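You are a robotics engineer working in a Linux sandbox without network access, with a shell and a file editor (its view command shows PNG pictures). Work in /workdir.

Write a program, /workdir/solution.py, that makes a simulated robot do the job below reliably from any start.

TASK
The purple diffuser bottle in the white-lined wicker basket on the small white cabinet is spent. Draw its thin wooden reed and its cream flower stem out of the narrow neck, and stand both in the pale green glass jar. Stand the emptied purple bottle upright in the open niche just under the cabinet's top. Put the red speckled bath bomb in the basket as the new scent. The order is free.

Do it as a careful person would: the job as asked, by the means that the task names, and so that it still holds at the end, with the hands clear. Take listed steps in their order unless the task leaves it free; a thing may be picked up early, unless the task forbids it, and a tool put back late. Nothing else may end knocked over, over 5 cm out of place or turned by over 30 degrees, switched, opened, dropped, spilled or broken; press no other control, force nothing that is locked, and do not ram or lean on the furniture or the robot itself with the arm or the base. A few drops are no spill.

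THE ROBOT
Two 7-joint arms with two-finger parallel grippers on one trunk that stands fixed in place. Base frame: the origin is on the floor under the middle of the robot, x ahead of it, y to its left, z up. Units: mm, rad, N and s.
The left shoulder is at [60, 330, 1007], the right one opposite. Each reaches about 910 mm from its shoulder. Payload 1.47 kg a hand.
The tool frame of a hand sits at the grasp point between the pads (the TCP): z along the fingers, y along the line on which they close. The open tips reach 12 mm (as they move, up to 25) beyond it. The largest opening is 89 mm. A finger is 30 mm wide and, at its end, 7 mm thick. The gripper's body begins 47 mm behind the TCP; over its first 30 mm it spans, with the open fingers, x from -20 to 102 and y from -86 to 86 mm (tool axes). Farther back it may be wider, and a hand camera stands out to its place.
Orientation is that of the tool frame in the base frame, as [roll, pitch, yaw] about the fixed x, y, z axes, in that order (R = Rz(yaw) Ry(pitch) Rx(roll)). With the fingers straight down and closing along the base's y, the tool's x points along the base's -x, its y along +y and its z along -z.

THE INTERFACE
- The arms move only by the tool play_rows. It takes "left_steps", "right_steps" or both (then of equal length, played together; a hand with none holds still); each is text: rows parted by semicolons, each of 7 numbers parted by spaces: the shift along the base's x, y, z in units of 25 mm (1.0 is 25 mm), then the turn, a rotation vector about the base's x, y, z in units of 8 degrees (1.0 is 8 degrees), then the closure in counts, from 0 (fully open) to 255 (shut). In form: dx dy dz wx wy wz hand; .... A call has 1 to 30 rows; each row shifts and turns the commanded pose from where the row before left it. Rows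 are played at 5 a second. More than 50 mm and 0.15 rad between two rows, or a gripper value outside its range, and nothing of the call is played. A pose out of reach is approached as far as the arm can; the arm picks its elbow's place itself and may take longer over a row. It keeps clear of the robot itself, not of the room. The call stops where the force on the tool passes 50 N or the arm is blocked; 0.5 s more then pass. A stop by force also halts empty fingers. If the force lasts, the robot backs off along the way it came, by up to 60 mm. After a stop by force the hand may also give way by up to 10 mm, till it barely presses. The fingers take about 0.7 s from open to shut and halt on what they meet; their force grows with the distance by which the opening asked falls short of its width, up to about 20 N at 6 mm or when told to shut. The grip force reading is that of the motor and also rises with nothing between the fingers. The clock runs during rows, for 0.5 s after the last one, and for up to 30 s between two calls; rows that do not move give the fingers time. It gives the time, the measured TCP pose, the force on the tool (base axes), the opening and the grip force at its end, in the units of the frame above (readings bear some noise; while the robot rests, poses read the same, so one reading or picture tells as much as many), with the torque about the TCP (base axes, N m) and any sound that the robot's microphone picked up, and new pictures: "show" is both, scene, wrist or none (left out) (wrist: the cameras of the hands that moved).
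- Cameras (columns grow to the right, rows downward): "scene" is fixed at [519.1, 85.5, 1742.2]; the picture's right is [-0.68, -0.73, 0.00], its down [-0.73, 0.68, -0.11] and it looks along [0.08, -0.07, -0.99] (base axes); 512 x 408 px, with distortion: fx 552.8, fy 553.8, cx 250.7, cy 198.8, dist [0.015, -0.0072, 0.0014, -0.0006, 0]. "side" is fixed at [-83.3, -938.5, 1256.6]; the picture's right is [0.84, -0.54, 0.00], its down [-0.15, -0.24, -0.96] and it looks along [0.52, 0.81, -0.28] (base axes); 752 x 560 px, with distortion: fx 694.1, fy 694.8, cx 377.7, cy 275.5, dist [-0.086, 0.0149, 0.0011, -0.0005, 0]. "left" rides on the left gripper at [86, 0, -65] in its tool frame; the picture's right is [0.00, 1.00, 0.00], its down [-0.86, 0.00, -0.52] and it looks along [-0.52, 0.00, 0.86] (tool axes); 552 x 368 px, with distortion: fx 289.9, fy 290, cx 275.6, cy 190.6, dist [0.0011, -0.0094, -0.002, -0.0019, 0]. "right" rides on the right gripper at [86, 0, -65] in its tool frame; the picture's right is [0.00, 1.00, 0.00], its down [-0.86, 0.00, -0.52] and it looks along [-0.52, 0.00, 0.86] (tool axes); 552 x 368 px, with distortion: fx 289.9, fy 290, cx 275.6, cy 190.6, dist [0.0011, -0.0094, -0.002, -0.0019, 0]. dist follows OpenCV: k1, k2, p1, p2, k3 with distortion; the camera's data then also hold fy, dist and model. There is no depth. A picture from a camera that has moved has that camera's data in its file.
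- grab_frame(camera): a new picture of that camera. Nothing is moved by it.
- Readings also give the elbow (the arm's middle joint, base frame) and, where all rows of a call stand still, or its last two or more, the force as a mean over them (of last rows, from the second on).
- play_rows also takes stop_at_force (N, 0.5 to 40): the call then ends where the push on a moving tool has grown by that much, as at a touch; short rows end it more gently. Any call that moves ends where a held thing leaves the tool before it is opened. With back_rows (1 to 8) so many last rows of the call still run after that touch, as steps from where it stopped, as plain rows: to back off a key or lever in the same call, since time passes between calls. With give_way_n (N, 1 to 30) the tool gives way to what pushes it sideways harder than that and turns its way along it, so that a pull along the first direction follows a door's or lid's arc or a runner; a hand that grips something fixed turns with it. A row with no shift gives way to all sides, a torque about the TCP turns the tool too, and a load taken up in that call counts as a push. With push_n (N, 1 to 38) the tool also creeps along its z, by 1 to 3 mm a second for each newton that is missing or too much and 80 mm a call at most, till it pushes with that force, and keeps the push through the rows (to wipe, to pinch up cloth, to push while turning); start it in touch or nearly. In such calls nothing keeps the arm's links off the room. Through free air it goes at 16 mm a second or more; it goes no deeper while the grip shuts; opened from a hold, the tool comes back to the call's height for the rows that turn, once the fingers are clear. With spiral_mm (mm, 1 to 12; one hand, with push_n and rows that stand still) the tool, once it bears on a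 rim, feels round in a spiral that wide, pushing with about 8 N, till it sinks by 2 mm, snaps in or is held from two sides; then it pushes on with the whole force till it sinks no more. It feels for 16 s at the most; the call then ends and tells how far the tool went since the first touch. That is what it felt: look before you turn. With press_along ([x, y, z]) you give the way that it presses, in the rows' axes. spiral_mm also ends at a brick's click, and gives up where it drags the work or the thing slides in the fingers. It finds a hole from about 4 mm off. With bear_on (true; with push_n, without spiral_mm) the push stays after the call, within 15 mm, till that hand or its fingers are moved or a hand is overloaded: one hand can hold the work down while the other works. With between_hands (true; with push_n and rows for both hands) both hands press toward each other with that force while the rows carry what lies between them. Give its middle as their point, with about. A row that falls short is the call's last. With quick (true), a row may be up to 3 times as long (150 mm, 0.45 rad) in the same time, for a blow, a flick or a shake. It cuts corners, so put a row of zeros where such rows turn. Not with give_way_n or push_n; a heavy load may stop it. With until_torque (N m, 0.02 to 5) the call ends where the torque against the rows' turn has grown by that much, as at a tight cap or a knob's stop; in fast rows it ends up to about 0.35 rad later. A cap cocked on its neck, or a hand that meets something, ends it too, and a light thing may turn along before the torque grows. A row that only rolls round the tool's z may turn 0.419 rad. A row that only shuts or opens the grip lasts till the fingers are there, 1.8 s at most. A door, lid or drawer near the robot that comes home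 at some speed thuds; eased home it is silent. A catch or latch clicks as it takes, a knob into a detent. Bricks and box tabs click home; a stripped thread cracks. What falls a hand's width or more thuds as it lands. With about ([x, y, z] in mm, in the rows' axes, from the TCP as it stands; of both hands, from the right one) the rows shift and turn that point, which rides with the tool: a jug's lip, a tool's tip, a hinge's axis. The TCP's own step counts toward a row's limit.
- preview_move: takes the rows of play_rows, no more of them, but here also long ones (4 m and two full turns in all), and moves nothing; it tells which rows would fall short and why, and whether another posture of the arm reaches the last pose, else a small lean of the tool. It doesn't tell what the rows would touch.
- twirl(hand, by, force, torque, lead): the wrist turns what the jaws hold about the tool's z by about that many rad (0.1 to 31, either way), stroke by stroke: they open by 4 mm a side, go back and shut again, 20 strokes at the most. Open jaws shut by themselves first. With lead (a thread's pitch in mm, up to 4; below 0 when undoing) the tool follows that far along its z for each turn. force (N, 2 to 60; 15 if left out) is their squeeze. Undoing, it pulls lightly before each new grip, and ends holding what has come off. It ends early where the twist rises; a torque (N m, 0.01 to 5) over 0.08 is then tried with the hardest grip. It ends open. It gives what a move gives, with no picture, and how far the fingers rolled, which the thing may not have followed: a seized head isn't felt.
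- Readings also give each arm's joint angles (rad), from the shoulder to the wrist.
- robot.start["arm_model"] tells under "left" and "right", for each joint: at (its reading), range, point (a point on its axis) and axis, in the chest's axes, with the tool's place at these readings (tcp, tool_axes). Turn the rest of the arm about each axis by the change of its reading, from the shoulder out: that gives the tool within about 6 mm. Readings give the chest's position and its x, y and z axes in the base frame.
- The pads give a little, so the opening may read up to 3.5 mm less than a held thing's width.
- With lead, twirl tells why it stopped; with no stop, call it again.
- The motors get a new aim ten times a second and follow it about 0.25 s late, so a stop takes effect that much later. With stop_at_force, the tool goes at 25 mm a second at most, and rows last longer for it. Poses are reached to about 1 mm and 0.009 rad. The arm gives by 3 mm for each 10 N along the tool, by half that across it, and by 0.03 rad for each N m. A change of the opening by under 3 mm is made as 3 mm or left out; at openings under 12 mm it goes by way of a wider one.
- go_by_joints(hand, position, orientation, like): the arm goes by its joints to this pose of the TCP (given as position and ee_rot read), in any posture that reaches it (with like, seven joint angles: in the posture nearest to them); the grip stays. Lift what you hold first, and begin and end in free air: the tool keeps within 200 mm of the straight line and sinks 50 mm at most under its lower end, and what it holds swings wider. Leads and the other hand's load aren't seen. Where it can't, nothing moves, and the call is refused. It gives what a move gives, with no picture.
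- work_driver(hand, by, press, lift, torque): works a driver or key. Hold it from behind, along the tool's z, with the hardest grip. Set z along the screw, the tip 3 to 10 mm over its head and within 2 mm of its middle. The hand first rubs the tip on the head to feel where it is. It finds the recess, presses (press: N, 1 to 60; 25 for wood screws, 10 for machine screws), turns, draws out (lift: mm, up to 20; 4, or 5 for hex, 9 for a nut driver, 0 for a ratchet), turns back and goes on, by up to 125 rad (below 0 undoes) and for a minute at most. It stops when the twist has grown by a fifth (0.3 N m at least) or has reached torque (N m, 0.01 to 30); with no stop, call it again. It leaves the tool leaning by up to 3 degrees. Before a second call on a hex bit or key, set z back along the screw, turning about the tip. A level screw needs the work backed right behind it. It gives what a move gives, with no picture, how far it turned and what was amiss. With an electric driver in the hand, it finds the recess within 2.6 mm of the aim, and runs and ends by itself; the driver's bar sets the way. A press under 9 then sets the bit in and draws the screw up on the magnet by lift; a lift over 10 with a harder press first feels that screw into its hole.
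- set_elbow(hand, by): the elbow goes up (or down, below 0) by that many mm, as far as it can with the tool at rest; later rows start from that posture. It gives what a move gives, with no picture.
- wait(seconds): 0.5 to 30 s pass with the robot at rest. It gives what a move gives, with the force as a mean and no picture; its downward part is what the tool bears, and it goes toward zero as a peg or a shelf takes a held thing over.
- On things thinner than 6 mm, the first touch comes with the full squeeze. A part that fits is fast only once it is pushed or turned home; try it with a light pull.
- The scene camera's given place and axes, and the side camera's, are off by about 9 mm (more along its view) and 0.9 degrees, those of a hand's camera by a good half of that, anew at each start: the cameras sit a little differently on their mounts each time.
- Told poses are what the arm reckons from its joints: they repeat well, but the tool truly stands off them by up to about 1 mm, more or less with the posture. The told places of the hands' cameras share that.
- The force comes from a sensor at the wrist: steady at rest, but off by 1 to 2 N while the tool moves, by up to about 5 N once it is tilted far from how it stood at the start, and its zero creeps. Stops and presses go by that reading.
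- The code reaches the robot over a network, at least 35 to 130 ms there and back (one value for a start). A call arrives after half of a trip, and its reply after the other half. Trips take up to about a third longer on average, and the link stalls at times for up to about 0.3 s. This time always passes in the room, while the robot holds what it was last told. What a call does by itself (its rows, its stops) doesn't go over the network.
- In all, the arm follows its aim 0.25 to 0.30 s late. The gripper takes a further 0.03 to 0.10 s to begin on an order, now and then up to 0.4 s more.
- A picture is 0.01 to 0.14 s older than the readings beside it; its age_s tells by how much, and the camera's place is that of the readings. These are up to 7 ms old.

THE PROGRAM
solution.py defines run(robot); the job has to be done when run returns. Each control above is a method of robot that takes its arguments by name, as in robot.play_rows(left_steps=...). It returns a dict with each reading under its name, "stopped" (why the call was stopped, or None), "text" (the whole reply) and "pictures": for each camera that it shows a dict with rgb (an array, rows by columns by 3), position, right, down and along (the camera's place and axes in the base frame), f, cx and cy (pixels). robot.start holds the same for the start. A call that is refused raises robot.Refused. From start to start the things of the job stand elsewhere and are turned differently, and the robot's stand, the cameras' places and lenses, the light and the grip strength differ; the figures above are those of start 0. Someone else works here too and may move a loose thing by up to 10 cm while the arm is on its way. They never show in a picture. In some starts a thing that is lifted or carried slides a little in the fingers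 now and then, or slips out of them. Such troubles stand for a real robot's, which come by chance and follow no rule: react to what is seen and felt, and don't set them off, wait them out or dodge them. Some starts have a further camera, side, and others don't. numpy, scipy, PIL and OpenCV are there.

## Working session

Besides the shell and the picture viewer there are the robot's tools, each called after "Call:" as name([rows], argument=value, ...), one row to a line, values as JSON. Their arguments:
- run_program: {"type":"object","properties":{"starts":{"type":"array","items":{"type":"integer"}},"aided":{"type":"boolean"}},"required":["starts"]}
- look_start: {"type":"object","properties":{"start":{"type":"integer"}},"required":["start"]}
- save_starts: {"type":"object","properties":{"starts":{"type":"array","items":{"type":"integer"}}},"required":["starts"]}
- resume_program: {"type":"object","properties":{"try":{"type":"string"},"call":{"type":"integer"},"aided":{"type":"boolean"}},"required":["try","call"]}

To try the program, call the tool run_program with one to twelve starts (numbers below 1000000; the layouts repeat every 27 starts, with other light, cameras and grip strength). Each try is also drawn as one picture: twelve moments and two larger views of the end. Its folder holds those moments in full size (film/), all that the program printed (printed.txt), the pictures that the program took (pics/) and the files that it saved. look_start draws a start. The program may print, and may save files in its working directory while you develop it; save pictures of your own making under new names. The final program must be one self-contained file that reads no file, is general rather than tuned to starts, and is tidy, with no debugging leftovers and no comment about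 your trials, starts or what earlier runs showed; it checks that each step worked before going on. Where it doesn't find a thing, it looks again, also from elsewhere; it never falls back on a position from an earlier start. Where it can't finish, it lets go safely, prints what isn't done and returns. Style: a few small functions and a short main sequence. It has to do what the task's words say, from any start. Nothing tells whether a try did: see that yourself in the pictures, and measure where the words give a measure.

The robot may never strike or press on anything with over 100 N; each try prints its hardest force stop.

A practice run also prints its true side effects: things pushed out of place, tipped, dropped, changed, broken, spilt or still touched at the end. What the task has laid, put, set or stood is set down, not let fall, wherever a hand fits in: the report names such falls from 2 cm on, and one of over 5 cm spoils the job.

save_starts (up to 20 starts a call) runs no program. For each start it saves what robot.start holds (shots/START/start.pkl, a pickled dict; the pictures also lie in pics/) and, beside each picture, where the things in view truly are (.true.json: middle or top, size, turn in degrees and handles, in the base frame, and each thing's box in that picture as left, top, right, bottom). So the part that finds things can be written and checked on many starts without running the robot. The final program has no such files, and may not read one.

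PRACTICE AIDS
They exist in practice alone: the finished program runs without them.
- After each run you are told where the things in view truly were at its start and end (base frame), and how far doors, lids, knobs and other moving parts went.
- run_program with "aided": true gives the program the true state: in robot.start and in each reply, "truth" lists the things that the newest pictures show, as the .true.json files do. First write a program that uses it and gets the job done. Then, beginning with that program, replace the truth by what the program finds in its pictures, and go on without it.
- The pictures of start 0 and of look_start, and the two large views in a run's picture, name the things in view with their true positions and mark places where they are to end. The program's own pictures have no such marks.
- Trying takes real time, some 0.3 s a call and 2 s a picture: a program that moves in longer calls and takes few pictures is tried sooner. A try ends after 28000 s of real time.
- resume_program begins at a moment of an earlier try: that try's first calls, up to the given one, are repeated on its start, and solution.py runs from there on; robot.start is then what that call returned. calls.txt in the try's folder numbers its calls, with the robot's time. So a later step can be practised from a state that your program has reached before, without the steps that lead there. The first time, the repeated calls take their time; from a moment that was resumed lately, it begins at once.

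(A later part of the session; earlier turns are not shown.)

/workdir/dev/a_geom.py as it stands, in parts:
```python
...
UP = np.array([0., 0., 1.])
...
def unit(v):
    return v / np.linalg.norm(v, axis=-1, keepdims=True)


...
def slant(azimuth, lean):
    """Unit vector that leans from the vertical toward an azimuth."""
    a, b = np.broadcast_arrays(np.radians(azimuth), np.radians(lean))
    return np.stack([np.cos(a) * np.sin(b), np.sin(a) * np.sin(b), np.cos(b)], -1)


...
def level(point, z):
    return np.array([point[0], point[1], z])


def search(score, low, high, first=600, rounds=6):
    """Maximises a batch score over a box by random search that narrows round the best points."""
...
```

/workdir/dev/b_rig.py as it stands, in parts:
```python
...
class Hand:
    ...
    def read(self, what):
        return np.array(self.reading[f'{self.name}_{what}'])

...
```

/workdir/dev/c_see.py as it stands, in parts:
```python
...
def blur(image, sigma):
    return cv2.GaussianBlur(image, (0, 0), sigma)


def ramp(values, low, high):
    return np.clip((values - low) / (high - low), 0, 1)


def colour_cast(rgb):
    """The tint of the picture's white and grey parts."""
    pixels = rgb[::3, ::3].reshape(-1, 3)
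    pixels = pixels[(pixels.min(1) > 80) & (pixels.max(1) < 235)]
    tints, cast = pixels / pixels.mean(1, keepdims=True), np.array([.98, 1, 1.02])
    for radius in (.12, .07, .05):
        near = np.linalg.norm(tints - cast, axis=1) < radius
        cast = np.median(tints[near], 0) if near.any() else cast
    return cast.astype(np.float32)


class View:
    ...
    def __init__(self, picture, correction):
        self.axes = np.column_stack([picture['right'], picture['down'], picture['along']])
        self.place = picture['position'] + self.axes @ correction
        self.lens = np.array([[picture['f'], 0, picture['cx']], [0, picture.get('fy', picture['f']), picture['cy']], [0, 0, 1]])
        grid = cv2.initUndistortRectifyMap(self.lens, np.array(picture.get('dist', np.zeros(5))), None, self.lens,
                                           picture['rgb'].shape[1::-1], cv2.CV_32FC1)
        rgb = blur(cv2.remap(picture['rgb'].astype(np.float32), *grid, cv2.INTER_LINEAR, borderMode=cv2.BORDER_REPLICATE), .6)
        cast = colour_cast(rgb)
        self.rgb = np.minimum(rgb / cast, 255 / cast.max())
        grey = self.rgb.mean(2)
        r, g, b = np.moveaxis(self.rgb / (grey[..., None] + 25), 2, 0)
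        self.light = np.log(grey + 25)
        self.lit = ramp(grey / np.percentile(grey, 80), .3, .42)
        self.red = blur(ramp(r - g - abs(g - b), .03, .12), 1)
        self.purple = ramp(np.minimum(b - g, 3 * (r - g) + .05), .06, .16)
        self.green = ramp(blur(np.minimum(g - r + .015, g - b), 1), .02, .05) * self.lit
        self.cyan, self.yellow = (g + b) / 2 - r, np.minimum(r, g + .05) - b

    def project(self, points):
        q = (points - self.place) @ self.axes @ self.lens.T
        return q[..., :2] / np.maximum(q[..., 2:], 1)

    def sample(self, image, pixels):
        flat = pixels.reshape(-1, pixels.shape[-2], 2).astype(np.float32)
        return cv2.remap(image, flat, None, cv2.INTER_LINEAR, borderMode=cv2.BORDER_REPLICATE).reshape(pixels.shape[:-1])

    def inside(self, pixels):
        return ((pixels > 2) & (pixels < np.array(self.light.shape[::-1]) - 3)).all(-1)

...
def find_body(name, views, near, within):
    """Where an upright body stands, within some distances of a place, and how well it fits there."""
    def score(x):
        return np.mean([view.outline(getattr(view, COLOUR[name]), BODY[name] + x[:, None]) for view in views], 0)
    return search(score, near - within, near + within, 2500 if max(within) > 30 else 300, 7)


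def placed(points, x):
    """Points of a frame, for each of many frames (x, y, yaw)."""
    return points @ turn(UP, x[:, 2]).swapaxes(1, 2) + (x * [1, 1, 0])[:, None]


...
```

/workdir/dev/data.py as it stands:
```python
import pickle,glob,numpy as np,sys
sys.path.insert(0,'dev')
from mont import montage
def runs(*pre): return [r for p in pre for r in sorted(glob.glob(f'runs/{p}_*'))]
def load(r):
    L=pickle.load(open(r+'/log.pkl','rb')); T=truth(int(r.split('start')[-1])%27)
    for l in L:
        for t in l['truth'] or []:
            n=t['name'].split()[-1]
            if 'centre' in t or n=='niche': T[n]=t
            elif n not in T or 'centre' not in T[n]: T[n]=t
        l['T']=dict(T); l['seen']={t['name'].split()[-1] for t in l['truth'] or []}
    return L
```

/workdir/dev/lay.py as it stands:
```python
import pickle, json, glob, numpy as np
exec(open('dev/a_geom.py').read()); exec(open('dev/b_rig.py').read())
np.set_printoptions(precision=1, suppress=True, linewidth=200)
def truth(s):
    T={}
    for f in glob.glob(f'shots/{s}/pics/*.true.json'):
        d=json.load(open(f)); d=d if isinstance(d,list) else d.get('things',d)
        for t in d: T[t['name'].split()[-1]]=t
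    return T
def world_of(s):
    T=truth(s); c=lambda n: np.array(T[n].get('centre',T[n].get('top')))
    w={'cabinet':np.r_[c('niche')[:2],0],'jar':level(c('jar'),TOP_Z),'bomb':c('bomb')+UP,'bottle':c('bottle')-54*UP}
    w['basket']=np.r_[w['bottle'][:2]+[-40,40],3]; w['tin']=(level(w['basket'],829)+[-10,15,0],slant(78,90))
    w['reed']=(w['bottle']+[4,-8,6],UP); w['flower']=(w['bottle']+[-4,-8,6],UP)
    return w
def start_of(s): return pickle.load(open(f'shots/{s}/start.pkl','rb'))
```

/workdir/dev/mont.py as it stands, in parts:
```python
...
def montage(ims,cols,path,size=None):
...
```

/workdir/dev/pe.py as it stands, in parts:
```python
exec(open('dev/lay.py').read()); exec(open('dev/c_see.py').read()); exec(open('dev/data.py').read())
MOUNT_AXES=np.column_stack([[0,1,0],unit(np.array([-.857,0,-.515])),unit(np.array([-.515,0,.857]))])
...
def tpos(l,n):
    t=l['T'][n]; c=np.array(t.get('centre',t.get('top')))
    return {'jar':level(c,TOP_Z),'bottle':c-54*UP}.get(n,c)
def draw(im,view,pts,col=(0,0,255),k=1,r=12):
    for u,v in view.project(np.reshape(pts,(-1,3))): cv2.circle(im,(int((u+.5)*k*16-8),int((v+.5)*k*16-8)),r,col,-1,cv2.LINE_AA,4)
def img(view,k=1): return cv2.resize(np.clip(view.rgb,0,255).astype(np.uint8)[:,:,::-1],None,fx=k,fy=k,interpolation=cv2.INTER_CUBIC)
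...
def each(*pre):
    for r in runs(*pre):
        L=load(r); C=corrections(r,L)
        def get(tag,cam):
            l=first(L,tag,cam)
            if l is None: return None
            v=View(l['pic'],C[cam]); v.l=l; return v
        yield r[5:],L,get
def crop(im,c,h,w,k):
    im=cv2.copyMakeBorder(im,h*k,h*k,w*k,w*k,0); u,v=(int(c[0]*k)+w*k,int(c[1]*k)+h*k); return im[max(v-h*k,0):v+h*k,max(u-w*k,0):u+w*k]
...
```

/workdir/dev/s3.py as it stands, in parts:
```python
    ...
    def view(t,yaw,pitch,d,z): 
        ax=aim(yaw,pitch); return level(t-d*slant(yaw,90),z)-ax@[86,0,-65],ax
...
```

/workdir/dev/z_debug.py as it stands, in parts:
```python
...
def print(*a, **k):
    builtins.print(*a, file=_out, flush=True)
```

```bash
cd /workdir; python3 - <<'EOF'
s=open('dev/c_see.py').read()
s=s.replace("""        self.cyan, self.yellow = (g + b) / 2 - r, np.minimum(r, g + .05) - b
""","""        self.cyan, self.yellow = (g + b) / 2 - r, np.minimum(r, g + .05) - b
        self.blue = np.log(self.rgb[..., 2] + 25)
        self.straw = blur(ramp(thin(blur(self.yellow, .8)), .02, .07), 1.5)
""")
s=s.replace("""def colour_cast(""",'''def thin(image):
    """By how much narrow lines stand out above their surroundings."""
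    return cv2.morphologyEx(image, cv2.MORPH_TOPHAT, cv2.getStructuringElement(cv2.MORPH_ELLIPSE, (13, 13)))


def colour_cast(''')
s+='''

def line_fit(view, image, starts, ends):
    """For each of many lines, how well an image has a ridge along it."""
    left, on, right, seen = view.across(image, starts[:, None], ends[:, None], 7, 30)
    return (np.maximum(on - np.maximum(left, right), 0) * seen).mean(1)


def petal_fit(view, middle, along, across):
    """For each of many discs, how clearly the flower's sixteen petals show on it."""
    angles = np.arange(64) * np.pi / 32
    ring = middle[:, None] + 27 * (np.cos(angles)[:, None] * along[:, None] + np.sin(angles)[:, None] * across[:, None])
    wave = view.sample(view.blue, view.project(ring)) * np.exp(16j * angles)
    parts = abs(wave.reshape(-1, 4, 16).mean(2)).mean(1) + wave.mean(1).real
    return np.tanh(parts / .1)


VESSEL = {'bottle': (6., 106., 8.5, 19., .33), 'jar': (4., 74., 25., 25., .8)}


def find_stem(name, views, vessel, base):
    """The foot, the direction and the head's plane of a stem that stands in a vessel, and how well it fits."""
    floor, mouth, mouth_r, foot_r, slope = VESSEL[vessel]

    def stems(x):
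        along = unit(np.c_[x[:, 2:4], np.ones(len(x))])
        foot = base + np.c_[x[:, :2] - (mouth - floor) * x[:, 2:4], np.full(len(x), floor)]
        return foot, along, unit(np.cross(slant(x[:, 4] + 90, 90), along))

    def score(x):
        foot, along, across = stems(x)
        excess = np.maximum(np.hypot(*x[:, :2].T) - mouth_r, 0) + np.maximum(np.hypot(*(foot - base)[:, :2].T) - foot_r, 0)
        if name == 'reed':
            fits = [line_fit(view, view.straw, foot + 110 * along, foot + 228 * along) for view in views]
        else:
            middle = foot + 158 * along + 5 * np.cross(across, along)
            fits = [.75 * petal_fit(view, middle, along, across) + .5 * line_fit(view, view.straw, foot + (mouth - 10) * along, foot + 122 * along) for view in views]
        return np.mean(fits, 0) - .03 * excess
    bounds = np.array([mouth_r, mouth_r, slope, slope, 180])
    x, fit = search(score, -bounds, bounds, 20000, 12)
    return [part[0] for part in stems(x[None])], fit
'''
open('dev/c_see.py','w').write(s)
EOF
cat > /tmp/t.py <<'EOF'
exec(open('dev/pe.py').read())
import time
for r,L,get in each('008'):
    for tag,n,ves in (('flower survey','flower','bottle'),('flower pre','flower','bottle'),('reed survey','flower','bottle'),('reed survey','flower','jar'),('bottle survey','flower','jar'),('flower survey','flower','jar'),
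       ('flower survey','reed','bottle'),('reed survey','reed','bottle'),('reed pre','reed','bottle'),('bottle survey','reed','bottle'),('bottle survey','reed','jar'),('reed survey','reed','jar')):
        V=[get(tag,'left'),get(tag,'right')]
        if None in V: continue
        T=V[1].l['T'][n]; base=tpos(V[1].l,ves); t=time.time()
        b,_=find_body(ves,V,base,np.array([10,10,0]))
        (f,a,c),s=find_stem(n,V,ves,b)
        mid=f+a*(115.5 if n=='reed' else 96)+(5*np.cross(c,a) if n=='flower' else 0)
        e=mid-T['centre']
        print(r[4:],tag,n,ves,'fit %.2f'%s,*((e,'tilt %.0f/%d'%(np.degrees(np.arccos(a[2])),T['tilt']),'yaw %.0f/%d'%(np.degrees(np.arctan2(c[1],c[0])),T['yaw']) if n=='flower' else '') if (np.linalg.norm((T['centre']-base)[:2])<50) else ('absent',)))
EOF
python3 /tmp/t.py | sort -k2,5 -s
```

```text
start1 bottle survey flower jar fit 0.82 [ 4.5 -0.2 -3.2] tilt 35/34 yaw 74/90
start15 bottle survey flower jar fit 0.67 [33.9 -8.   3.7] tilt 32/33 yaw 159/-61
start2 bottle survey flower jar fit 0.48 [ -4.9 -38.3   6.6] tilt 29/32 yaw 127/-123
start23 bottle survey flower jar fit 0.59 [-3.1  8.6  4.2] tilt 30/32 yaw -129/9
start4 bottle survey flower jar fit 0.57 [-1.1 -4.5  1.7] tilt 29/32 yaw -87/-94
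start5 bottle survey flower jar fit 0.66 [ 3.3 -2.2 -0.1] tilt 32/34 yaw -74/-76
start1 bottle survey reed bottle fit 0.00 absent
start15 bottle survey reed bottle fit 0.00 absent
start2 bottle survey reed bottle fit 0.00 absent
start23 bottle survey reed bottle fit 0.01 absent
start4 bottle survey reed bottle fit 0.01 absent
start5 bottle survey reed bottle fit 0.01 absent
start1 bottle survey reed jar fit 0.60 [0.  4.4 0.4] tilt 32/34 
start15 bottle survey reed jar fit 0.89 [ 0.5  4.6 -0.8] tilt 31/31 
start2 bottle survey reed jar fit 0.75 [ 1.1  2.1 -0.8] tilt 32/32 
start23 bottle survey reed jar fit 0.67 [-0.3  1.4 -0. ] tilt 33/34 
start4 bottle survey reed jar fit 0.79 [ 0.   2.8 -0.7] tilt 33/33 
start5 bottle survey reed jar fit 0.67 [ 4.7 -4.4 -4.6] tilt 35/32 
start1 flower pre flower bottle fit 0.89 [-0.7  0.7 -0.6] tilt 4/2 yaw -24/-20
start15 flower pre flower bottle fit 0.80 [-2.7  0.7 -0.3] tilt 3/2 yaw -19/-20
start2 flower pre flower bottle fit 0.85 [-0.3 -0.5 -0.2] tilt 2/2 yaw -18/-20
start23 flower pre flower bottle fit 0.76 [-0.6  0.2 -0.3] tilt 3/2 yaw -20/-20
start4 flower pre flower bottle fit 0.94 [-0.7 -1.1 -0.1] tilt 1/2 yaw -17/-20
start5 flower pre flower bottle fit 0.82 [-1.5  0.3 -0.2] tilt 2/2 yaw -19/-20
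start1 flower survey flower bottle fit 0.80 [-0.7  0.9 -0.4] tilt 3/2 yaw -24/-20
start15 flower survey flower bottle fit 0.81 [-3.7 -0.4 -0.1] tilt 2/2 yaw -19/-20
start2 flower survey flower bottle fit 0.75 [-1.5  0.1 -0.3] tilt 2/2 yaw -20/-20
start23 flower survey flower bottle fit 0.62 [ 3.  10.5 -0.5] tilt 10/2 yaw 160/-20
start4 flower survey flower bottle fit 0.84 [ 2.5  7.  -0.2] tilt 8/2 yaw 161/-20
start5 flower survey flower bottle fit 0.75 [-1.6 -0.8 -0.4] tilt 3/2 yaw -24/-20
start1 flower survey flower jar fit 0.37 absent
start15 flower survey flower jar fit 0.38 absent
start2 flower survey flower jar fit 0.35 absent
start23 flower survey flower jar fit 0.34 absent
start4 flower survey flower jar fit 0.44 absent
start5 flower survey flower jar fit 0.44 absent
start1 flower survey reed bottle fit 0.63 [-3.6  1.4  0.4] tilt 2/2 
start15 flower survey reed bottle fit 0.59 [-7.8  0.2  0.3] tilt 3/2 
start2 flower survey reed bottle fit 0.59 [-5.4  0.2  0.3] tilt 3/2 
start23 flower survey reed bottle fit 0.38 [-5.4  1.1  0.2] tilt 4/2 
start4 flower survey reed bottle fit 0.60 [-6.4 -1.8  0.3] tilt 3/2 
start5 flower survey reed bottle fit 0.57 [-7.2  0.2  0.3] tilt 4/2 
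start1 reed pre reed bottle fit 0.91 [-3.4  2.8 -0.3] tilt 7/7 
start15 reed pre reed bottle fit 0.88 [-4.4  1.8  0.2] tilt 9/9 
start2 reed pre reed bottle fit 0.61 [-0.8  0.1 -0.4] tilt 15/14 
start23 reed pre reed bottle fit 0.81 [-0.9  1.1 -0.2] tilt 16/16 
start4 reed pre reed bottle fit 0.84 [-1.2 -1.5 -0.4] tilt 10/9 
start5 reed pre reed bottle fit 0.87 [-3.5  1.8 -0.4] tilt 7/7 
start1 reed survey flower bottle fit 0.51 absent
start15 reed survey flower bottle fit 0.47 absent
start2 reed survey flower bottle fit 0.44 absent
start23 reed survey flower bottle fit 0.41 absent
start4 reed survey flower bottle fit 0.49 absent
start5 reed survey flower bottle fit 0.47 absent
start1 reed survey flower jar fit 0.93 [ 2.6  1.4 -0.1] tilt 33/34 yaw 90/91
start15 reed survey flower jar fit 0.68 [1.9 8.5 2.1] tilt 32/34 yaw -126/-62
start2 reed survey flower jar fit 0.58 [ 2.7 -3.8  3.4] tilt 31/34 yaw 1/-95
start23 reed survey flower jar fit 0.58 [-3.8  3.7  1.2] tilt 30/34 yaw -35/-42
start4 reed survey flower jar fit 0.56 [8.  0.4 4.6] tilt 32/34 yaw 50/-67
start5 reed survey flower jar fit 0.69 [7.  5.3 4. ] tilt 31/34 yaw 180/-71
start1 reed survey reed bottle fit 0.88 [-3.9  2.  -0.3] tilt 7/7 
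start15 reed survey reed bottle fit 0.85 [-5.3 -1.   0.1] tilt 9/9 
start2 reed survey reed bottle fit 0.64 [-4.  -0.1 -0. ] tilt 14/14 
start23 reed survey reed bottle fit 0.84 [-1.2  0.8 -0. ] tilt 16/16 
start4 reed survey reed bottle fit 0.78 [-3.5 -2.7  0.1] tilt 9/9 
start5 reed survey reed bottle fit 0.83 [-5.4 -0.7 -0.6] tilt 8/7 
start1 reed survey reed jar fit 0.55 absent
start15 reed survey reed jar fit 0.65 absent
start2 reed survey reed jar fit 0.56 absent
start23 reed survey reed jar fit 0.54 absent
start4 reed survey reed jar fit 0.43 absent
start5 reed survey reed jar fit 0.67 absent
```

```bash
cd /workdir; python3 - <<'EOF'
s=open('dev/c_see.py').read()
i=s.index("VESSEL = {")
s=s[:i]+'''# Height of the floor and of the mouth, radius of the mouth and of the floor, and the least and most that a stem leans.
VESSEL = {'bottle': (6., 106., 9.5, 19., 0., 19.), 'jar': (4., 74., 27., 26., 24., 39.)}


def find_stem(name, views, vessel, base):
    """The foot and the direction of a stem that leans in a vessel, a line across its head, and how well they fit."""
    floor, mouth, mouth_r, foot_r, least, most = VESSEL[vessel]

    def stems(x):
        along = slant(x[:, 0], x[:, 1])
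        rest = base + mouth * UP + (mouth_r - x[:, 2:3]) * slant(x[:, 0] + x[:, 3], 90)
        return rest - (mouth - floor) / along[:, 2:] * along, along, unit(np.cross(slant(x[:, 4] + 90, 90), along))

    def score(x):
        foot, along, across = stems(x)
        fit = -.03 * np.maximum(np.hypot(*(foot - base)[:, :2].T) - foot_r, 0)
        for view in views:
            tip = line_fit(view, view.straw, foot + 196 * along, foot + 228 * along)
            if name == 'reed':
                shaft = line_fit(view, view.straw, foot + 110 * along, foot + 196 * along)
                fit += (.3 * shaft + .7 * np.sqrt(shaft * tip)) / len(views)
            else:
                shaft = line_fit(view, view.straw, foot + (mouth - 20) * along, foot + 122 * along)
                head = petal_fit(view, foot + 158 * along + 5 * np.cross(across, along), along, across)
                fit += (.7 * head + .5 * np.maximum(shaft - tip, 0)) / len(views)
        return fit
    x = search(score, [-180, least, 0, -60, -180], [180, most, 7, 60, 180], 8000, 6)[0]
    within = np.array([180 / (1 + x[1]), 3, 3, 20, 180])
    x, fit = search(score, x - within, x + within, 6000, 8)
    return [part[0] for part in stems(x[None])], fit
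'''
open('dev/c_see.py','w').write(s)
EOF
python3 /tmp/t.py | sort -k2,5 -s | awk '{k=$2" "$3" "$4" "$5; if(k!=p) printf "\n%s: ",k; p=k; $1=$2=$3=$4=$5=$6=""; gsub(/ +/," "); printf "%s |",$0}'
```

```text
bottle survey flower jar:  0.84 [ 6.6 -0.4 1.5] tilt 30/34 yaw 85/90 | 0.60 [ 35.4 -18.1 0.3] tilt 31/33 yaw 30/-61 | 0.44 [-12.1 -42.5 -2.6] tilt 37/32 yaw 23/-123 | 0.64 [ 1.3 1.1 -1. ] tilt 31/32 yaw 9/9 | 0.56 [ 1.1 -0.2 0. ] tilt 31/32 yaw -135/-94 | 0.62 [4.7 4.3 1.2] tilt 33/34 yaw -152/-76 |
bottle survey reed bottle:  0.00 absent | 0.00 absent | 0.00 absent | 0.01 absent | 0.01 absent | 0.00 absent |
bottle survey reed jar:  0.53 [-2.1 7.9 2.7] tilt 30/34 | 0.89 [ 0.3 4.6 -0.7] tilt 31/31 | 0.72 [ 0.9 1.3 -0.6] tilt 32/32 | 0.67 [-0.1 -2.2 0.5] tilt 32/34 | 0.80 [ 0.4 2.2 -0.6] tilt 33/33 | 0.65 [ 3.9 -5. -1.3] tilt 32/32 |
flower pre flower bottle:  0.81 [ 0.2 0.3 -0.6] tilt 4/2 yaw -25/-20 | 0.73 [-1.9 -0.1 -0.2] tilt 2/2 yaw -20/-20 | 0.77 [ 0.2 -0.6 -0.2] tilt 2/2 yaw -18/-20 | 0.69 [ 0.4 0.1 -0.4] tilt 3/2 yaw -20/-20 | 0.85 [ 0.7 -1.3 -0.1] tilt 1/2 yaw -17/-20 | 0.74 [-0.9 0.1 -0.2] tilt 2/2 yaw -18/-20 |
flower survey flower bottle:  0.73 [ 0.6 1. -0.6] tilt 4/2 yaw -25/-20 | 0.70 [ 3.5 8.7 -0.8] tilt 11/2 yaw 156/-20 | 0.60 [-0.4 -0.4 -0.6] tilt 4/2 yaw -24/-20 | 0.52 [ 4.7 9.1 -0.3] tilt 8/2 yaw 154/-20 | 0.71 [ 3.1 7.7 -0.9] tilt 11/2 yaw 155/-20 | 0.63 [-0.3 -0.3 -0.7] tilt 5/2 yaw -25/-20 |
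flower survey flower jar:  0.38 absent | 0.30 absent | 0.33 absent | 0.28 absent | 0.31 absent | 0.36 absent |
flower survey reed bottle:  0.61 [-4.2 1.1 0.4] tilt 2/2 | 0.59 [-8.1 -1. 0.3] tilt 4/2 | 0.58 [-6.4 -0.4 0.3] tilt 4/2 | 0.39 [-5.3 -1. 0.3] tilt 3/2 | 0.58 [-7. -2.5 0.3] tilt 3/2 | 0.55 [-6.9 -0.7 0.3] tilt 3/2 |
reed pre reed bottle:  0.91 [-3.6 2.8 -0.3] tilt 7/7 | 0.88 [-4. 1.5 0.2] tilt 9/9 | 0.68 [-1.9 2.3 -0. ] tilt 14/14 | 0.87 [-2.5 1.6 0.3] tilt 16/16 | 0.88 [-1.5 0.4 0. ] tilt 9/9 | 0.87 [-3.3 1.8 -0.4] tilt 7/7 |
reed survey flower bottle:  0.50 absent | 0.41 absent | 0.40 absent | 0.37 absent | 0.44 absent | 0.42 absent |
reed survey flower jar:  0.88 [-2.2 -1.5 4.6] tilt 32/34 yaw -92/91 | 0.62 [ 6.2 -0.6 0.6] tilt 32/34 yaw -5/-62 | 0.57 [1.5 4.3 0.1] tilt 33/34 yaw -149/-95 | 0.65 [ 0.3 1.9 -1.6] tilt 34/34 yaw -44/-42 | 0.58 [7.2 0.6 3.3] tilt 34/34 yaw 119/-67 | 0.66 [7.4 5.4 3.9] tilt 31/34 yaw -179/-71 |
reed survey reed bottle:  0.88 [-4.1 2. -0.3] tilt 7/7 | 0.85 [-5.3 -1.2 0. ] tilt 9/9 | 0.64 [-3.6 0.1 -0. ] tilt 14/14 | 0.89 [-2.6 0.8 0.2] tilt 16/16 | 0.77 [-3.6 -2.7 0.1] tilt 9/9 | 0.83 [-5.8 -0.8 -0.6] tilt 8/7 |
reed survey reed jar:  0.48 absent | 0.66 absent | 0.55 absent | 0.54 absent | 0.43 absent | 0.68 absent |
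```

```bash
cd /workdir; cat > /tmp/t2.py <<'EOF'
exec(open('dev/pe.py').read())
ims=[]
for r,L,get in each('008'):
    if not r.endswith(('t15','t2','t5')): continue
    for tag in ('reed survey','bottle survey'):
        V=[get(tag,'left'),get(tag,'right')]
        b,_=find_body('jar',V,tpos(V[1].l,'jar'),np.array([10,10,0]))
        (f,a,c),s=find_stem('reed',V,'jar',b); (f2,a2,c2),s2=find_stem('flower',V,'jar',b)
        for v in V:
            im=img(v,2); draw(im,v,f+np.outer(np.linspace(110,228,8),a),(0,0,255),2,20); draw(im,v,f2+np.outer(np.linspace(50,122,6),a2),(255,0,0),2,20)
            th=np.arange(16)*np.pi/8; draw(im,v,f2+158*a2+5*np.cross(c2,a2)+34*(np.outer(np.cos(th),a2)+np.outer(np.sin(th),c2)),(255,0,0),2,20)
            ims.append(crop(im,v.project(b+90*UP),90,100,2))
montage(ims,4,'v/m.jpg')
EOF
python3 /tmp/t2.py
```

```text
(no output)
```

View /workdir/v/m.jpg

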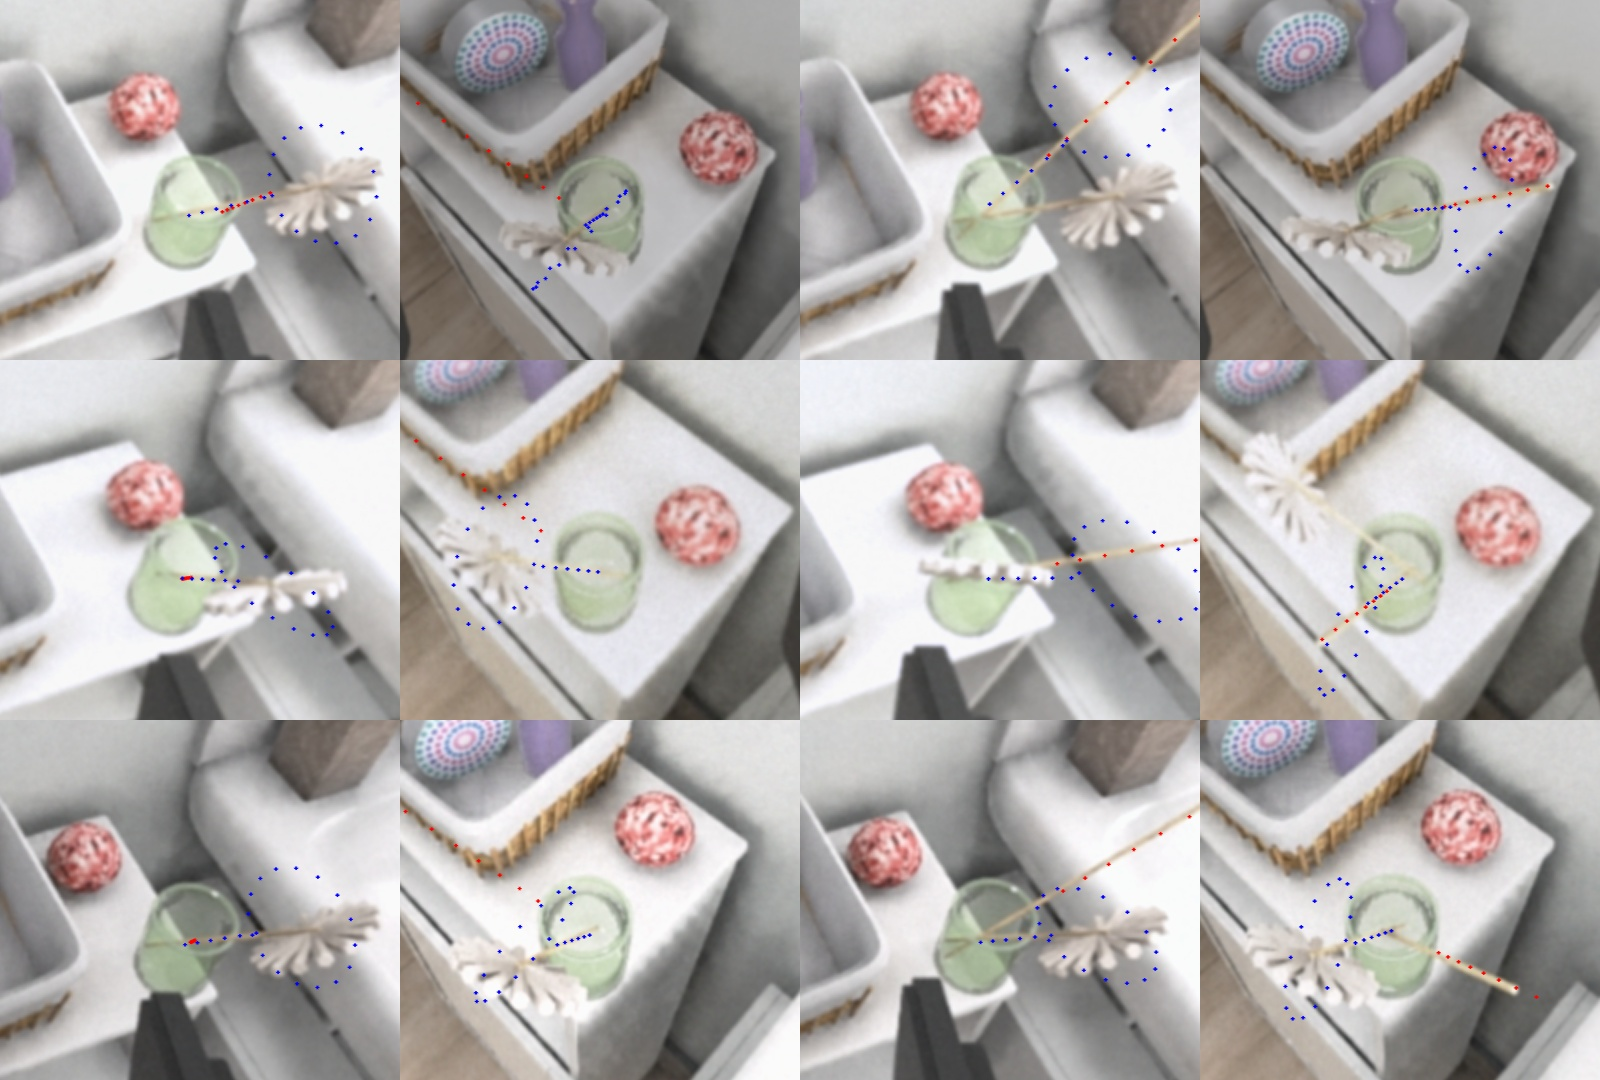

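```bash
cd /workdir; cat > /tmp/t2.py <<'EOF'
exec(open('dev/pe.py').read())
np.set_printoptions(precision=2)
for r,L,get in each('008'):
    for tag,cams in (('reed survey',('left','right')),('reed pre',('left',)),('reed hover',('right',))):
      for cam in cams:
        v=get(tag,cam); T=v.l['T']; B=level(T['basket'].get('centre',T['basket'].get('top')),3)
        w=placed(np.linspace([-80,-70,808],[-80,70,808],40),B[None]); yw=v.sample(blur(v.yellow,1),v.project(w))[0]; lw=v.sample(v.light,v.project(w))[0]-np.percentile(v.light,80)
        s=''
        if 'hover' not in tag:
            (f,a,c),_=find_stem('reed',[get(tag,'left'),get(tag,'right')],'bottle',tpos(v.l,'bottle'))
            px=v.project(f+np.outer(np.linspace(120,225,30),a))[None]; s=f'reed {np.percentile(v.sample(blur(v.yellow,1),px),[20,50,90])} light {np.median(v.sample(v.light,px))-np.percentile(v.light,80):.2f}'
        print(r[4:],tag,cam,'wicker',np.percentile(yw,[20,50,90]),'light %.2f'%np.median(lw),s)
EOF
python3 /tmp/t2.py
```

```text
start1 reed survey left wicker [0.02 0.23 0.28] light -0.71 reed [0.11 0.12 0.13] light -0.08
start1 reed survey right wicker [0.06 0.08 0.13] light -0.27 reed [0.09 0.1  0.12] light -0.03
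start1 reed pre left wicker [0.01 0.01 0.02] light -0.68 reed [0.18 0.2  0.21] light -0.23
start1 reed hover right wicker [0.17 0.18 0.31] light -0.63 
start15 reed survey left wicker [0.22 0.24 0.27] light -0.68 reed [0.11 0.11 0.13] light -0.07
start15 reed survey right wicker [0.08 0.1  0.15] light -0.28 reed [0.09 0.09 0.1 ] light -0.01
start15 reed pre left wicker [0.   0.01 0.03] light -0.71 reed [0.15 0.18 0.21] light -0.22
start15 reed hover right wicker [0.06 0.14 0.18] light -0.51 
start2 reed survey left wicker [0.21 0.23 0.25] light -0.70 reed [0.09 0.1  0.12] light -0.09
start2 reed survey right wicker [0.13 0.15 0.2 ] light -0.33 reed [0.06 0.06 0.08] light 0.01
start2 reed pre left wicker [-0.01 -0.01  0.03] light -0.60 reed [0.14 0.18 0.2 ] light -0.34
start2 reed hover right wicker [0.08 0.16 0.22] light -0.21 
start23 reed survey left wicker [0.01 0.05 0.18] light -0.24 reed [0.1  0.11 0.13] light -0.09
start23 reed survey right wicker [0.03 0.13 0.25] light -0.32 reed [0.09 0.09 0.1 ] light -0.02
start23 reed pre left wicker [-0.02 -0.01  0.01] light -0.85 reed [0.13 0.16 0.19] light -0.31
start23 reed hover right wicker [0.01 0.04 0.14] light -0.25 
start4 reed survey left wicker [0.21 0.25 0.29] light -0.70 reed [0.12 0.12 0.13] light -0.06
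start4 reed survey right wicker [0.07 0.16 0.2 ] light -0.48 reed [0.05 0.06 0.08] light -0.02
start4 reed pre left wicker [-0.02 -0.01  0.01] light -0.64 reed [0.17 0.2  0.21] light -0.32
start4 reed hover right wicker [0.07 0.15 0.28] light -0.49 
start5 reed survey left wicker [0.17 0.19 0.21] light -0.70 reed [0.12 0.13 0.14] light -0.06
start5 reed survey right wicker [0.06 0.09 0.13] light -0.23 reed [0.06 0.07 0.1 ] light 0.00
start5 reed pre left wicker [-0.01  0.    0.02] light -0.71 reed [0.17 0.18 0.2 ] light -0.17
start5 reed hover right wicker [0.16 0.18 0.28] light -0.64 
```

```bash
cd /workdir; python3 - <<'EOF'
s=open('dev/c_see.py').read()
i=s.index("def line_fit")
s=s[:i]+'''def line_fit(view, image, starts, ends):
    """For each of many lines, how well an image has a ridge along it. A line seen end on counts for little."""
    left, on, right, seen = view.across(image, starts[:, None], ends[:, None], 7, 30)
    breadth = np.linalg.norm(np.cross(unit(ends - starts), unit(starts - view.place)), axis=1)
    return (np.maximum(on - np.maximum(left, right), 0) * seen).mean(1) * ramp(breadth, .1, .45)


def petal_fit(view, middle, along, across):
    """For each of many discs, how clearly the flower's sixteen petals show on it."""
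    angles = np.arange(64) * np.pi / 32
    ring = middle[:, None] + 27 * (np.cos(angles)[:, None] * along[:, None] + np.sin(angles)[:, None] * across[:, None])
    wave = view.sample(view.blue, view.project(ring)) * np.exp(16j * angles)
    return np.tanh((abs(wave.reshape(-1, 4, 16).mean(2)).mean(1) + 2 * wave.mean(1).real) / .14)


# Height of the floor and of the mouth, radius of the mouth and of the floor, and the least and most that a stem leans.
VESSEL = {'bottle': (6., 106., 9.5, 19., 0., 19.), 'jar': (4., 74., 27., 26., 24., 39.)}


def find_stem(name, views, vessel, base):
    """The foot and the direction of a stem that leans in a vessel, a line across its head, and how well they fit."""
    floor, mouth, mouth_r, foot_r, least, most = VESSEL[vessel]

    def stems(x):
        along = slant(x[:, 0], x[:, 1])
        rest = base + mouth * UP + (mouth_r - x[:, 2:3]) * slant(x[:, 0] + x[:, 3], 90)
        return rest - (mouth - floor) / along[:, 2:] * along, along, unit(np.cross(slant(x[:, 4] + 90, 90), along))

    def fit_in(view, foot, along, across):
        if name == 'reed':
            shaft, tip = (line_fit(view, view.straw, foot + a * along, foot + b * along) for a, b in ((110, 196), (196, 228)))
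            return .3 * shaft + .7 * np.sqrt(shaft * tip)
        head = petal_fit(view, foot + 158 * along + 5 * np.cross(across, along), along, across)
        return .7 * head + .3 * line_fit(view, view.straw, foot + (mouth - 20) * along, foot + 122 * along)

    def score(x):
        foot, along, across = stems(x)
        fits = [fit_in(view, foot, along, across) for view in views]
        return (np.mean(fits, 0) + np.min(fits, 0)) / 2 - .03 * np.maximum(np.hypot(*(foot - base)[:, :2].T) - foot_r, 0)
    x = search(score, [-180, least, 0, -60, -180], [180, most, 7, 60, 180], 15000, 6)[0]
    within = np.array([180 / (1 + x[1]), 3, 3, 20, 180])
    x, fit = max((search(score, x - k * within, x + k * within, 5000, 8) for k in (1, .15)), key=lambda found: found[1])
    return [part[0] for part in stems(x[None])], fit
'''
s=s.replace('''    def inside(self''','''    def erase(self, start, end):
        """Takes a known stem out of the map of stems."""
        cv2.line(self.straw, *(tuple(map(int, pixel)) for pixel in self.project(np.array([start, end]))), 0, 9)

    def inside(self''')
open('dev/c_see.py','w').write(s)
t=open('/tmp/t.py').read()
t=t.replace("        (f,a,c),s=find_stem(n,V,ves,b)","""        if tag=='bottle survey' and n=='flower':
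            (f,a,c),s=find_stem('reed',V,ves,b)
            for v in V: v.erase(f+40*a,f+231*a)
        (f,a,c),s=find_stem(n,V,ves,b)""")
t=t.replace("*((e,","*((e.round(),")
open('/tmp/t.py','w').write(t)
EOF
cat > /tmp/fmt.sh <<'EOF'
sort -k2,5 -s | awk '{k=$2" "$3" "$4" "$5; if(k!=p) printf "\n%s: ",k; p=k; $1=$2=$3=$4=$5=$6=""; gsub(/ +/," "); gsub(/tilt |yaw /,""); printf "%s |",$0}'
EOF
time python3 /tmp/t.py | sh /tmp/fmt.sh
```

```text
bottle survey flower jar:  0.53 [ 1. -2. -0.] 32/34 92/90 | 0.43 [ 6. -2. 6.] 29/33 61/-61 | 0.30 [25. 3. 3.] 31/32 56/-123 | 0.44 [ 2. 1. -1.] 31/32 10/9 | 0.38 [-8. -4. -1.] 32/32 -143/-94 | 0.44 [-1. -8. 1.] 31/34 -82/-76 |
bottle survey reed bottle:  0.00 absent | 0.00 absent | 0.00 absent | 0.00 absent | 0.00 absent | 0.00 absent |
bottle survey reed jar:  0.19 [ 49. -64. 6.] 27/34 | 0.83 [-2. 7. -2.] 32/31 | 0.48 [ 3. 2. -1.] 32/32 | 0.46 [ 0. -8. 1.] 32/34 | 0.26 [ 1. -6. 1.] 31/33 | 0.55 [ 3. -1. -4.] 34/32 |
flower pre flower bottle:  0.65 [-2. 2. -1.] 8/2 -42/-20 | 0.57 [-0. 10. -0.] 9/2 164/-20 | 0.62 [ 1. -1. -0.] 2/2 -17/-20 | 0.53 [-2. 1. -0.] 3/2 -19/-20 | 0.70 [ 1. -2. -0.] 1/2 -17/-20 | 0.58 [ 2. 11. -0.] 7/2 145/-20 |
flower survey flower bottle:  0.52 [-2. 4. -2.] 11/2 -57/-20 | 0.52 [ 6. 8. -1.] 11/2 154/-20 | 0.45 [3. 9. 0.] 5/2 174/-20 | 0.41 [ 1. -1. -0.] 2/2 -24/-20 | 0.53 [ 5. 7. -1.] 12/2 151/-20 | 0.45 [ 6. 8. -1.] 12/2 131/-20 |
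flower survey flower jar:  0.35 absent | 0.29 absent | 0.28 absent | 0.23 absent | 0.27 absent | 0.39 absent |
flower survey reed bottle:  0.51 [-4. 1. 0.] 2/2 | 0.50 [-8. -1. 0.] 4/2 | 0.48 [-6. -0. 0.] 4/2 | 0.25 [-6. -1. 0.] 3/2 | 0.47 [-7. -2. 0.] 3/2 | 0.46 [-7. -1. 0.] 3/2 |
reed pre reed bottle:  0.74 [-6. 4. -0.] 8/7 | 0.72 [-6. 2. 0.] 8/9 | 0.48 [-2. 3. 0.] 14/14 | 0.73 [-3. 2. 1.] 15/16 | 0.77 [-3. 1. 0.] 8/9 | 0.75 [-5. 2. -1.] 8/7 |
reed survey flower bottle:  0.32 absent | 0.27 absent | 0.26 absent | 0.26 absent | 0.28 absent | 0.26 absent |
reed survey flower jar:  0.71 [-3. -1. 5.] 32/34 -92/91 | 0.40 [ 0. -2. 5.] 27/34 -116/-62 | 0.42 [ 3. -4. 3.] 31/34 0/-95 | 0.43 [ 1. 0. -1.] 33/34 -35/-42 | 0.40 [-2. 1. 3.] 29/34 -55/-67 | 0.42 [ 2. -0. -2.] 34/34 -71/-71 |
reed survey reed bottle:  0.87 [-4. 2. -0.] 7/7 | 0.83 [-6. -1. 0.] 9/9 | 0.53 [-4. -0. -0.] 14/14 | 0.89 [-2. 1. 0.] 16/16 | 0.71 [-3. -3. 0.] 9/9 | 0.78 [-5. -1. -0.] 7/7 |
reed survey reed jar:  0.16 absent | 0.44 absent | 0.30 absent | 0.23 absent | 0.15 absent | 0.16 absent |
real	0m36.003s
user	0m35.578s
sys	0m1.871s
```

```bash
cd /workdir; cat > /tmp/t2.py <<'EOF'
exec(open('dev/pe.py').read())
ims=[]
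for r,L,get in each('008'):
    if not r.endswith(('t23','t2','t4')): continue
    for tag,cam in (('bottle survey','left'),('bottle survey','right'),('flower survey','right')):
        v=get(tag,cam); rgb=v.rgb; grey=rgb.mean(2)
        pale=cv2.erode(ramp(-blur(np.ptp(rgb,axis=2)/(grey+25),1.5),-.17,-.11)*ramp(grey/np.percentile(grey,80),.3,.45),np.ones((5,5)))
        b=blur(v.blue,.7); gy,gx=np.gradient(b); k=pale/np.sqrt(gx*gx+gy*gy+.015**2); gx,gy=gx*k,gy*k
        a,bb,c=(blur(m.astype(np.float32),8) for m in (gx*gx,gx*gy,gy*gy))
        lam=(a+c)/2-np.hypot((a-c)/2,bb)
        cc=v.project(tpos(v.l,'bottle' if 'flower' in tag else 'jar')+120*UP)
        g8=lambda m: (np.clip(m,0,1)*255).astype(np.uint8)[...,None].repeat(3,2)
        ims.append(np.hstack([crop(m,cc,100,125,1) for m in (img(v,1),g8(lam/.25))]))
montage(ims,3,'v/m.jpg')
EOF
python3 /tmp/t2.py
```

```text
(no output)
```

View /workdir/v/m.jpg

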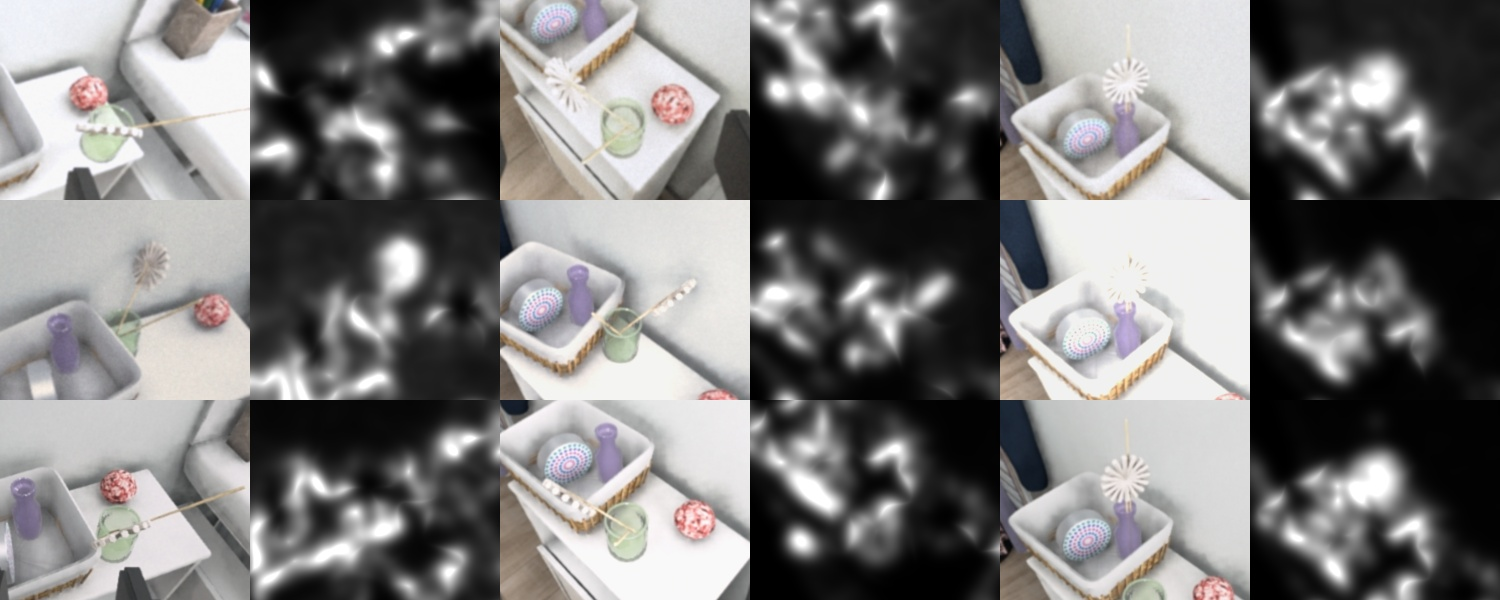

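```bash
cd /workdir; python3 - <<'EOF'
s=open('dev/c_see.py').read()
s=s.replace("""    return np.tanh((abs(wave.reshape(-1, 4, 16).mean(2)).mean(1) + 2 * wave.mean(1).real) / .14)""","""    return np.tanh((abs(wave.reshape(-1, 4, 16).mean(2)).mean(1) + wave.mean(1).real) / .1)""")
s=s.replace("""        return .7 * head + .3 * line_fit(view, view.straw, foot + (mouth - 20) * along, foot + 122 * along)
""","""        if vessel == 'jar':
            return .25 * head + .75 * line_fit(view, view.straw, foot + 35 * along, foot + 122 * along)
        return .75 * head + .25 * line_fit(view, view.straw, foot + 90 * along, foot + 150 * along)
""")
s=s.replace("""        fits = [fit_in(view, foot, along, across) for view in views]
        return (np.mean(fits, 0) + np.min(fits, 0)) / 2 - .03 * np.maximum(np.hypot(*(foot - base)[:, :2].T) - foot_r, 0)
""","""        excess = np.maximum(np.hypot(*(foot - base)[:, :2].T) - foot_r, 0)
        return np.mean([fit_in(view, foot, along, across) for view in views], 0) - .03 * excess
""")
open('dev/c_see.py','w').write(s)
EOF
time python3 /tmp/t.py | sh /tmp/fmt.sh
```

```text
bottle survey flower jar:  0.39 [-2. -6. 8.] 22/34 -45/90 | 0.45 [-1. 2. 4.] 26/33 -120/-61 | 0.25 [-0. -4. 6.] 28/32 -18/-123 | 0.64 [2. 1. 0.] 29/32 12/9 | 0.34 [-2. -7. 3.] 28/32 -84/-94 | 0.43 [3. 3. 1.] 32/34 -127/-76 |
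bottle survey reed bottle:  0.00 absent | 0.00 absent | 0.00 absent | 0.01 absent | 0.01 absent | 0.00 absent |
bottle survey reed jar:  0.36 [ 4. -4. 11.] 21/34 | 0.84 [-1. 7. -2.] 32/31 | 0.53 [ 3. 2. -1.] 32/32 | 0.57 [ 1. -7. 1.] 32/34 | 0.48 [ 0. -6. 2.] 30/33 | 0.60 [ 4. -2. -4.] 35/32 |
flower pre flower bottle:  0.64 [-3. 2. -1.] 4/2 -19/-20 | 0.60 [-1. 0. -0.] 2/2 -20/-20 | 0.58 [ 1. 0. -0.] 2/2 -18/-20 | 0.60 [-3. 1. -0.] 3/2 -18/-20 | 0.68 [-1. -2. -0.] 1/2 -17/-20 | 0.59 [-2. 1. -0.] 2/2 -18/-20 |
flower survey flower bottle:  0.53 [-1. 0. -0.] 3/2 -25/-20 | 0.56 [-4. -1. -0.] 2/2 -19/-20 | 0.50 [-3. -0. -0.] 2/2 -18/-20 | 0.38 [-1. -2. 0.] 0/2 -22/-20 | 0.57 [-2. -4. 0.] 0/2 -18/-20 | 0.48 [-0. -1. -0.] 4/2 -25/-20 |
flower survey flower jar:  0.15 absent | 0.12 absent | 0.12 absent | 0.12 absent | 0.13 absent | 0.14 absent |
flower survey reed bottle:  0.61 [-4. 1. 0.] 2/2 | 0.58 [-8. -1. 0.] 3/2 | 0.58 [-6. -0. 0.] 4/2 | 0.39 [-5. -1. 0.] 3/2 | 0.58 [-7. -2. 0.] 3/2 | 0.55 [-7. -1. 0.] 3/2 |
reed pre reed bottle:  0.78 [-4. 3. -0.] 7/7 | 0.75 [-5. 2. 0.] 8/9 | 0.54 [-3. 3. 0.] 13/14 | 0.76 [-3. 2. 1.] 15/16 | 0.78 [-2. 0. 0.] 9/9 | 0.76 [-5. 2. -1.] 8/7 |
reed survey flower bottle:  0.30 absent | 0.28 absent | 0.24 absent | 0.29 absent | 0.29 absent | 0.29 absent |
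reed survey flower jar:  0.79 [3. 1. 1.] 32/34 92/91 | 0.44 [2. 5. 5.] 28/34 -143/-62 | 0.51 [2. 4. 0.] 33/34 -148/-95 | 0.62 [ 0. 2. -2.] 34/34 -41/-42 | 0.47 [7. 1. 3.] 33/34 119/-67 | 0.54 [ 5. 1. -2.] 34/34 -80/-71 |
reed survey reed bottle:  0.88 [-4. 2. -0.] 7/7 | 0.85 [-6. -1. 0.] 9/9 | 0.64 [-3. 0. -0.] 14/14 | 0.89 [-3. 1. 0.] 16/16 | 0.77 [-4. -3. 0.] 9/9 | 0.83 [-6. -1. -1.] 8/7 |
reed survey reed jar:  0.36 absent | 0.47 absent | 0.32 absent | 0.36 absent | 0.16 absent | 0.33 absent |
real	0m36.442s
user	0m35.132s
sys	0m2.216s
```

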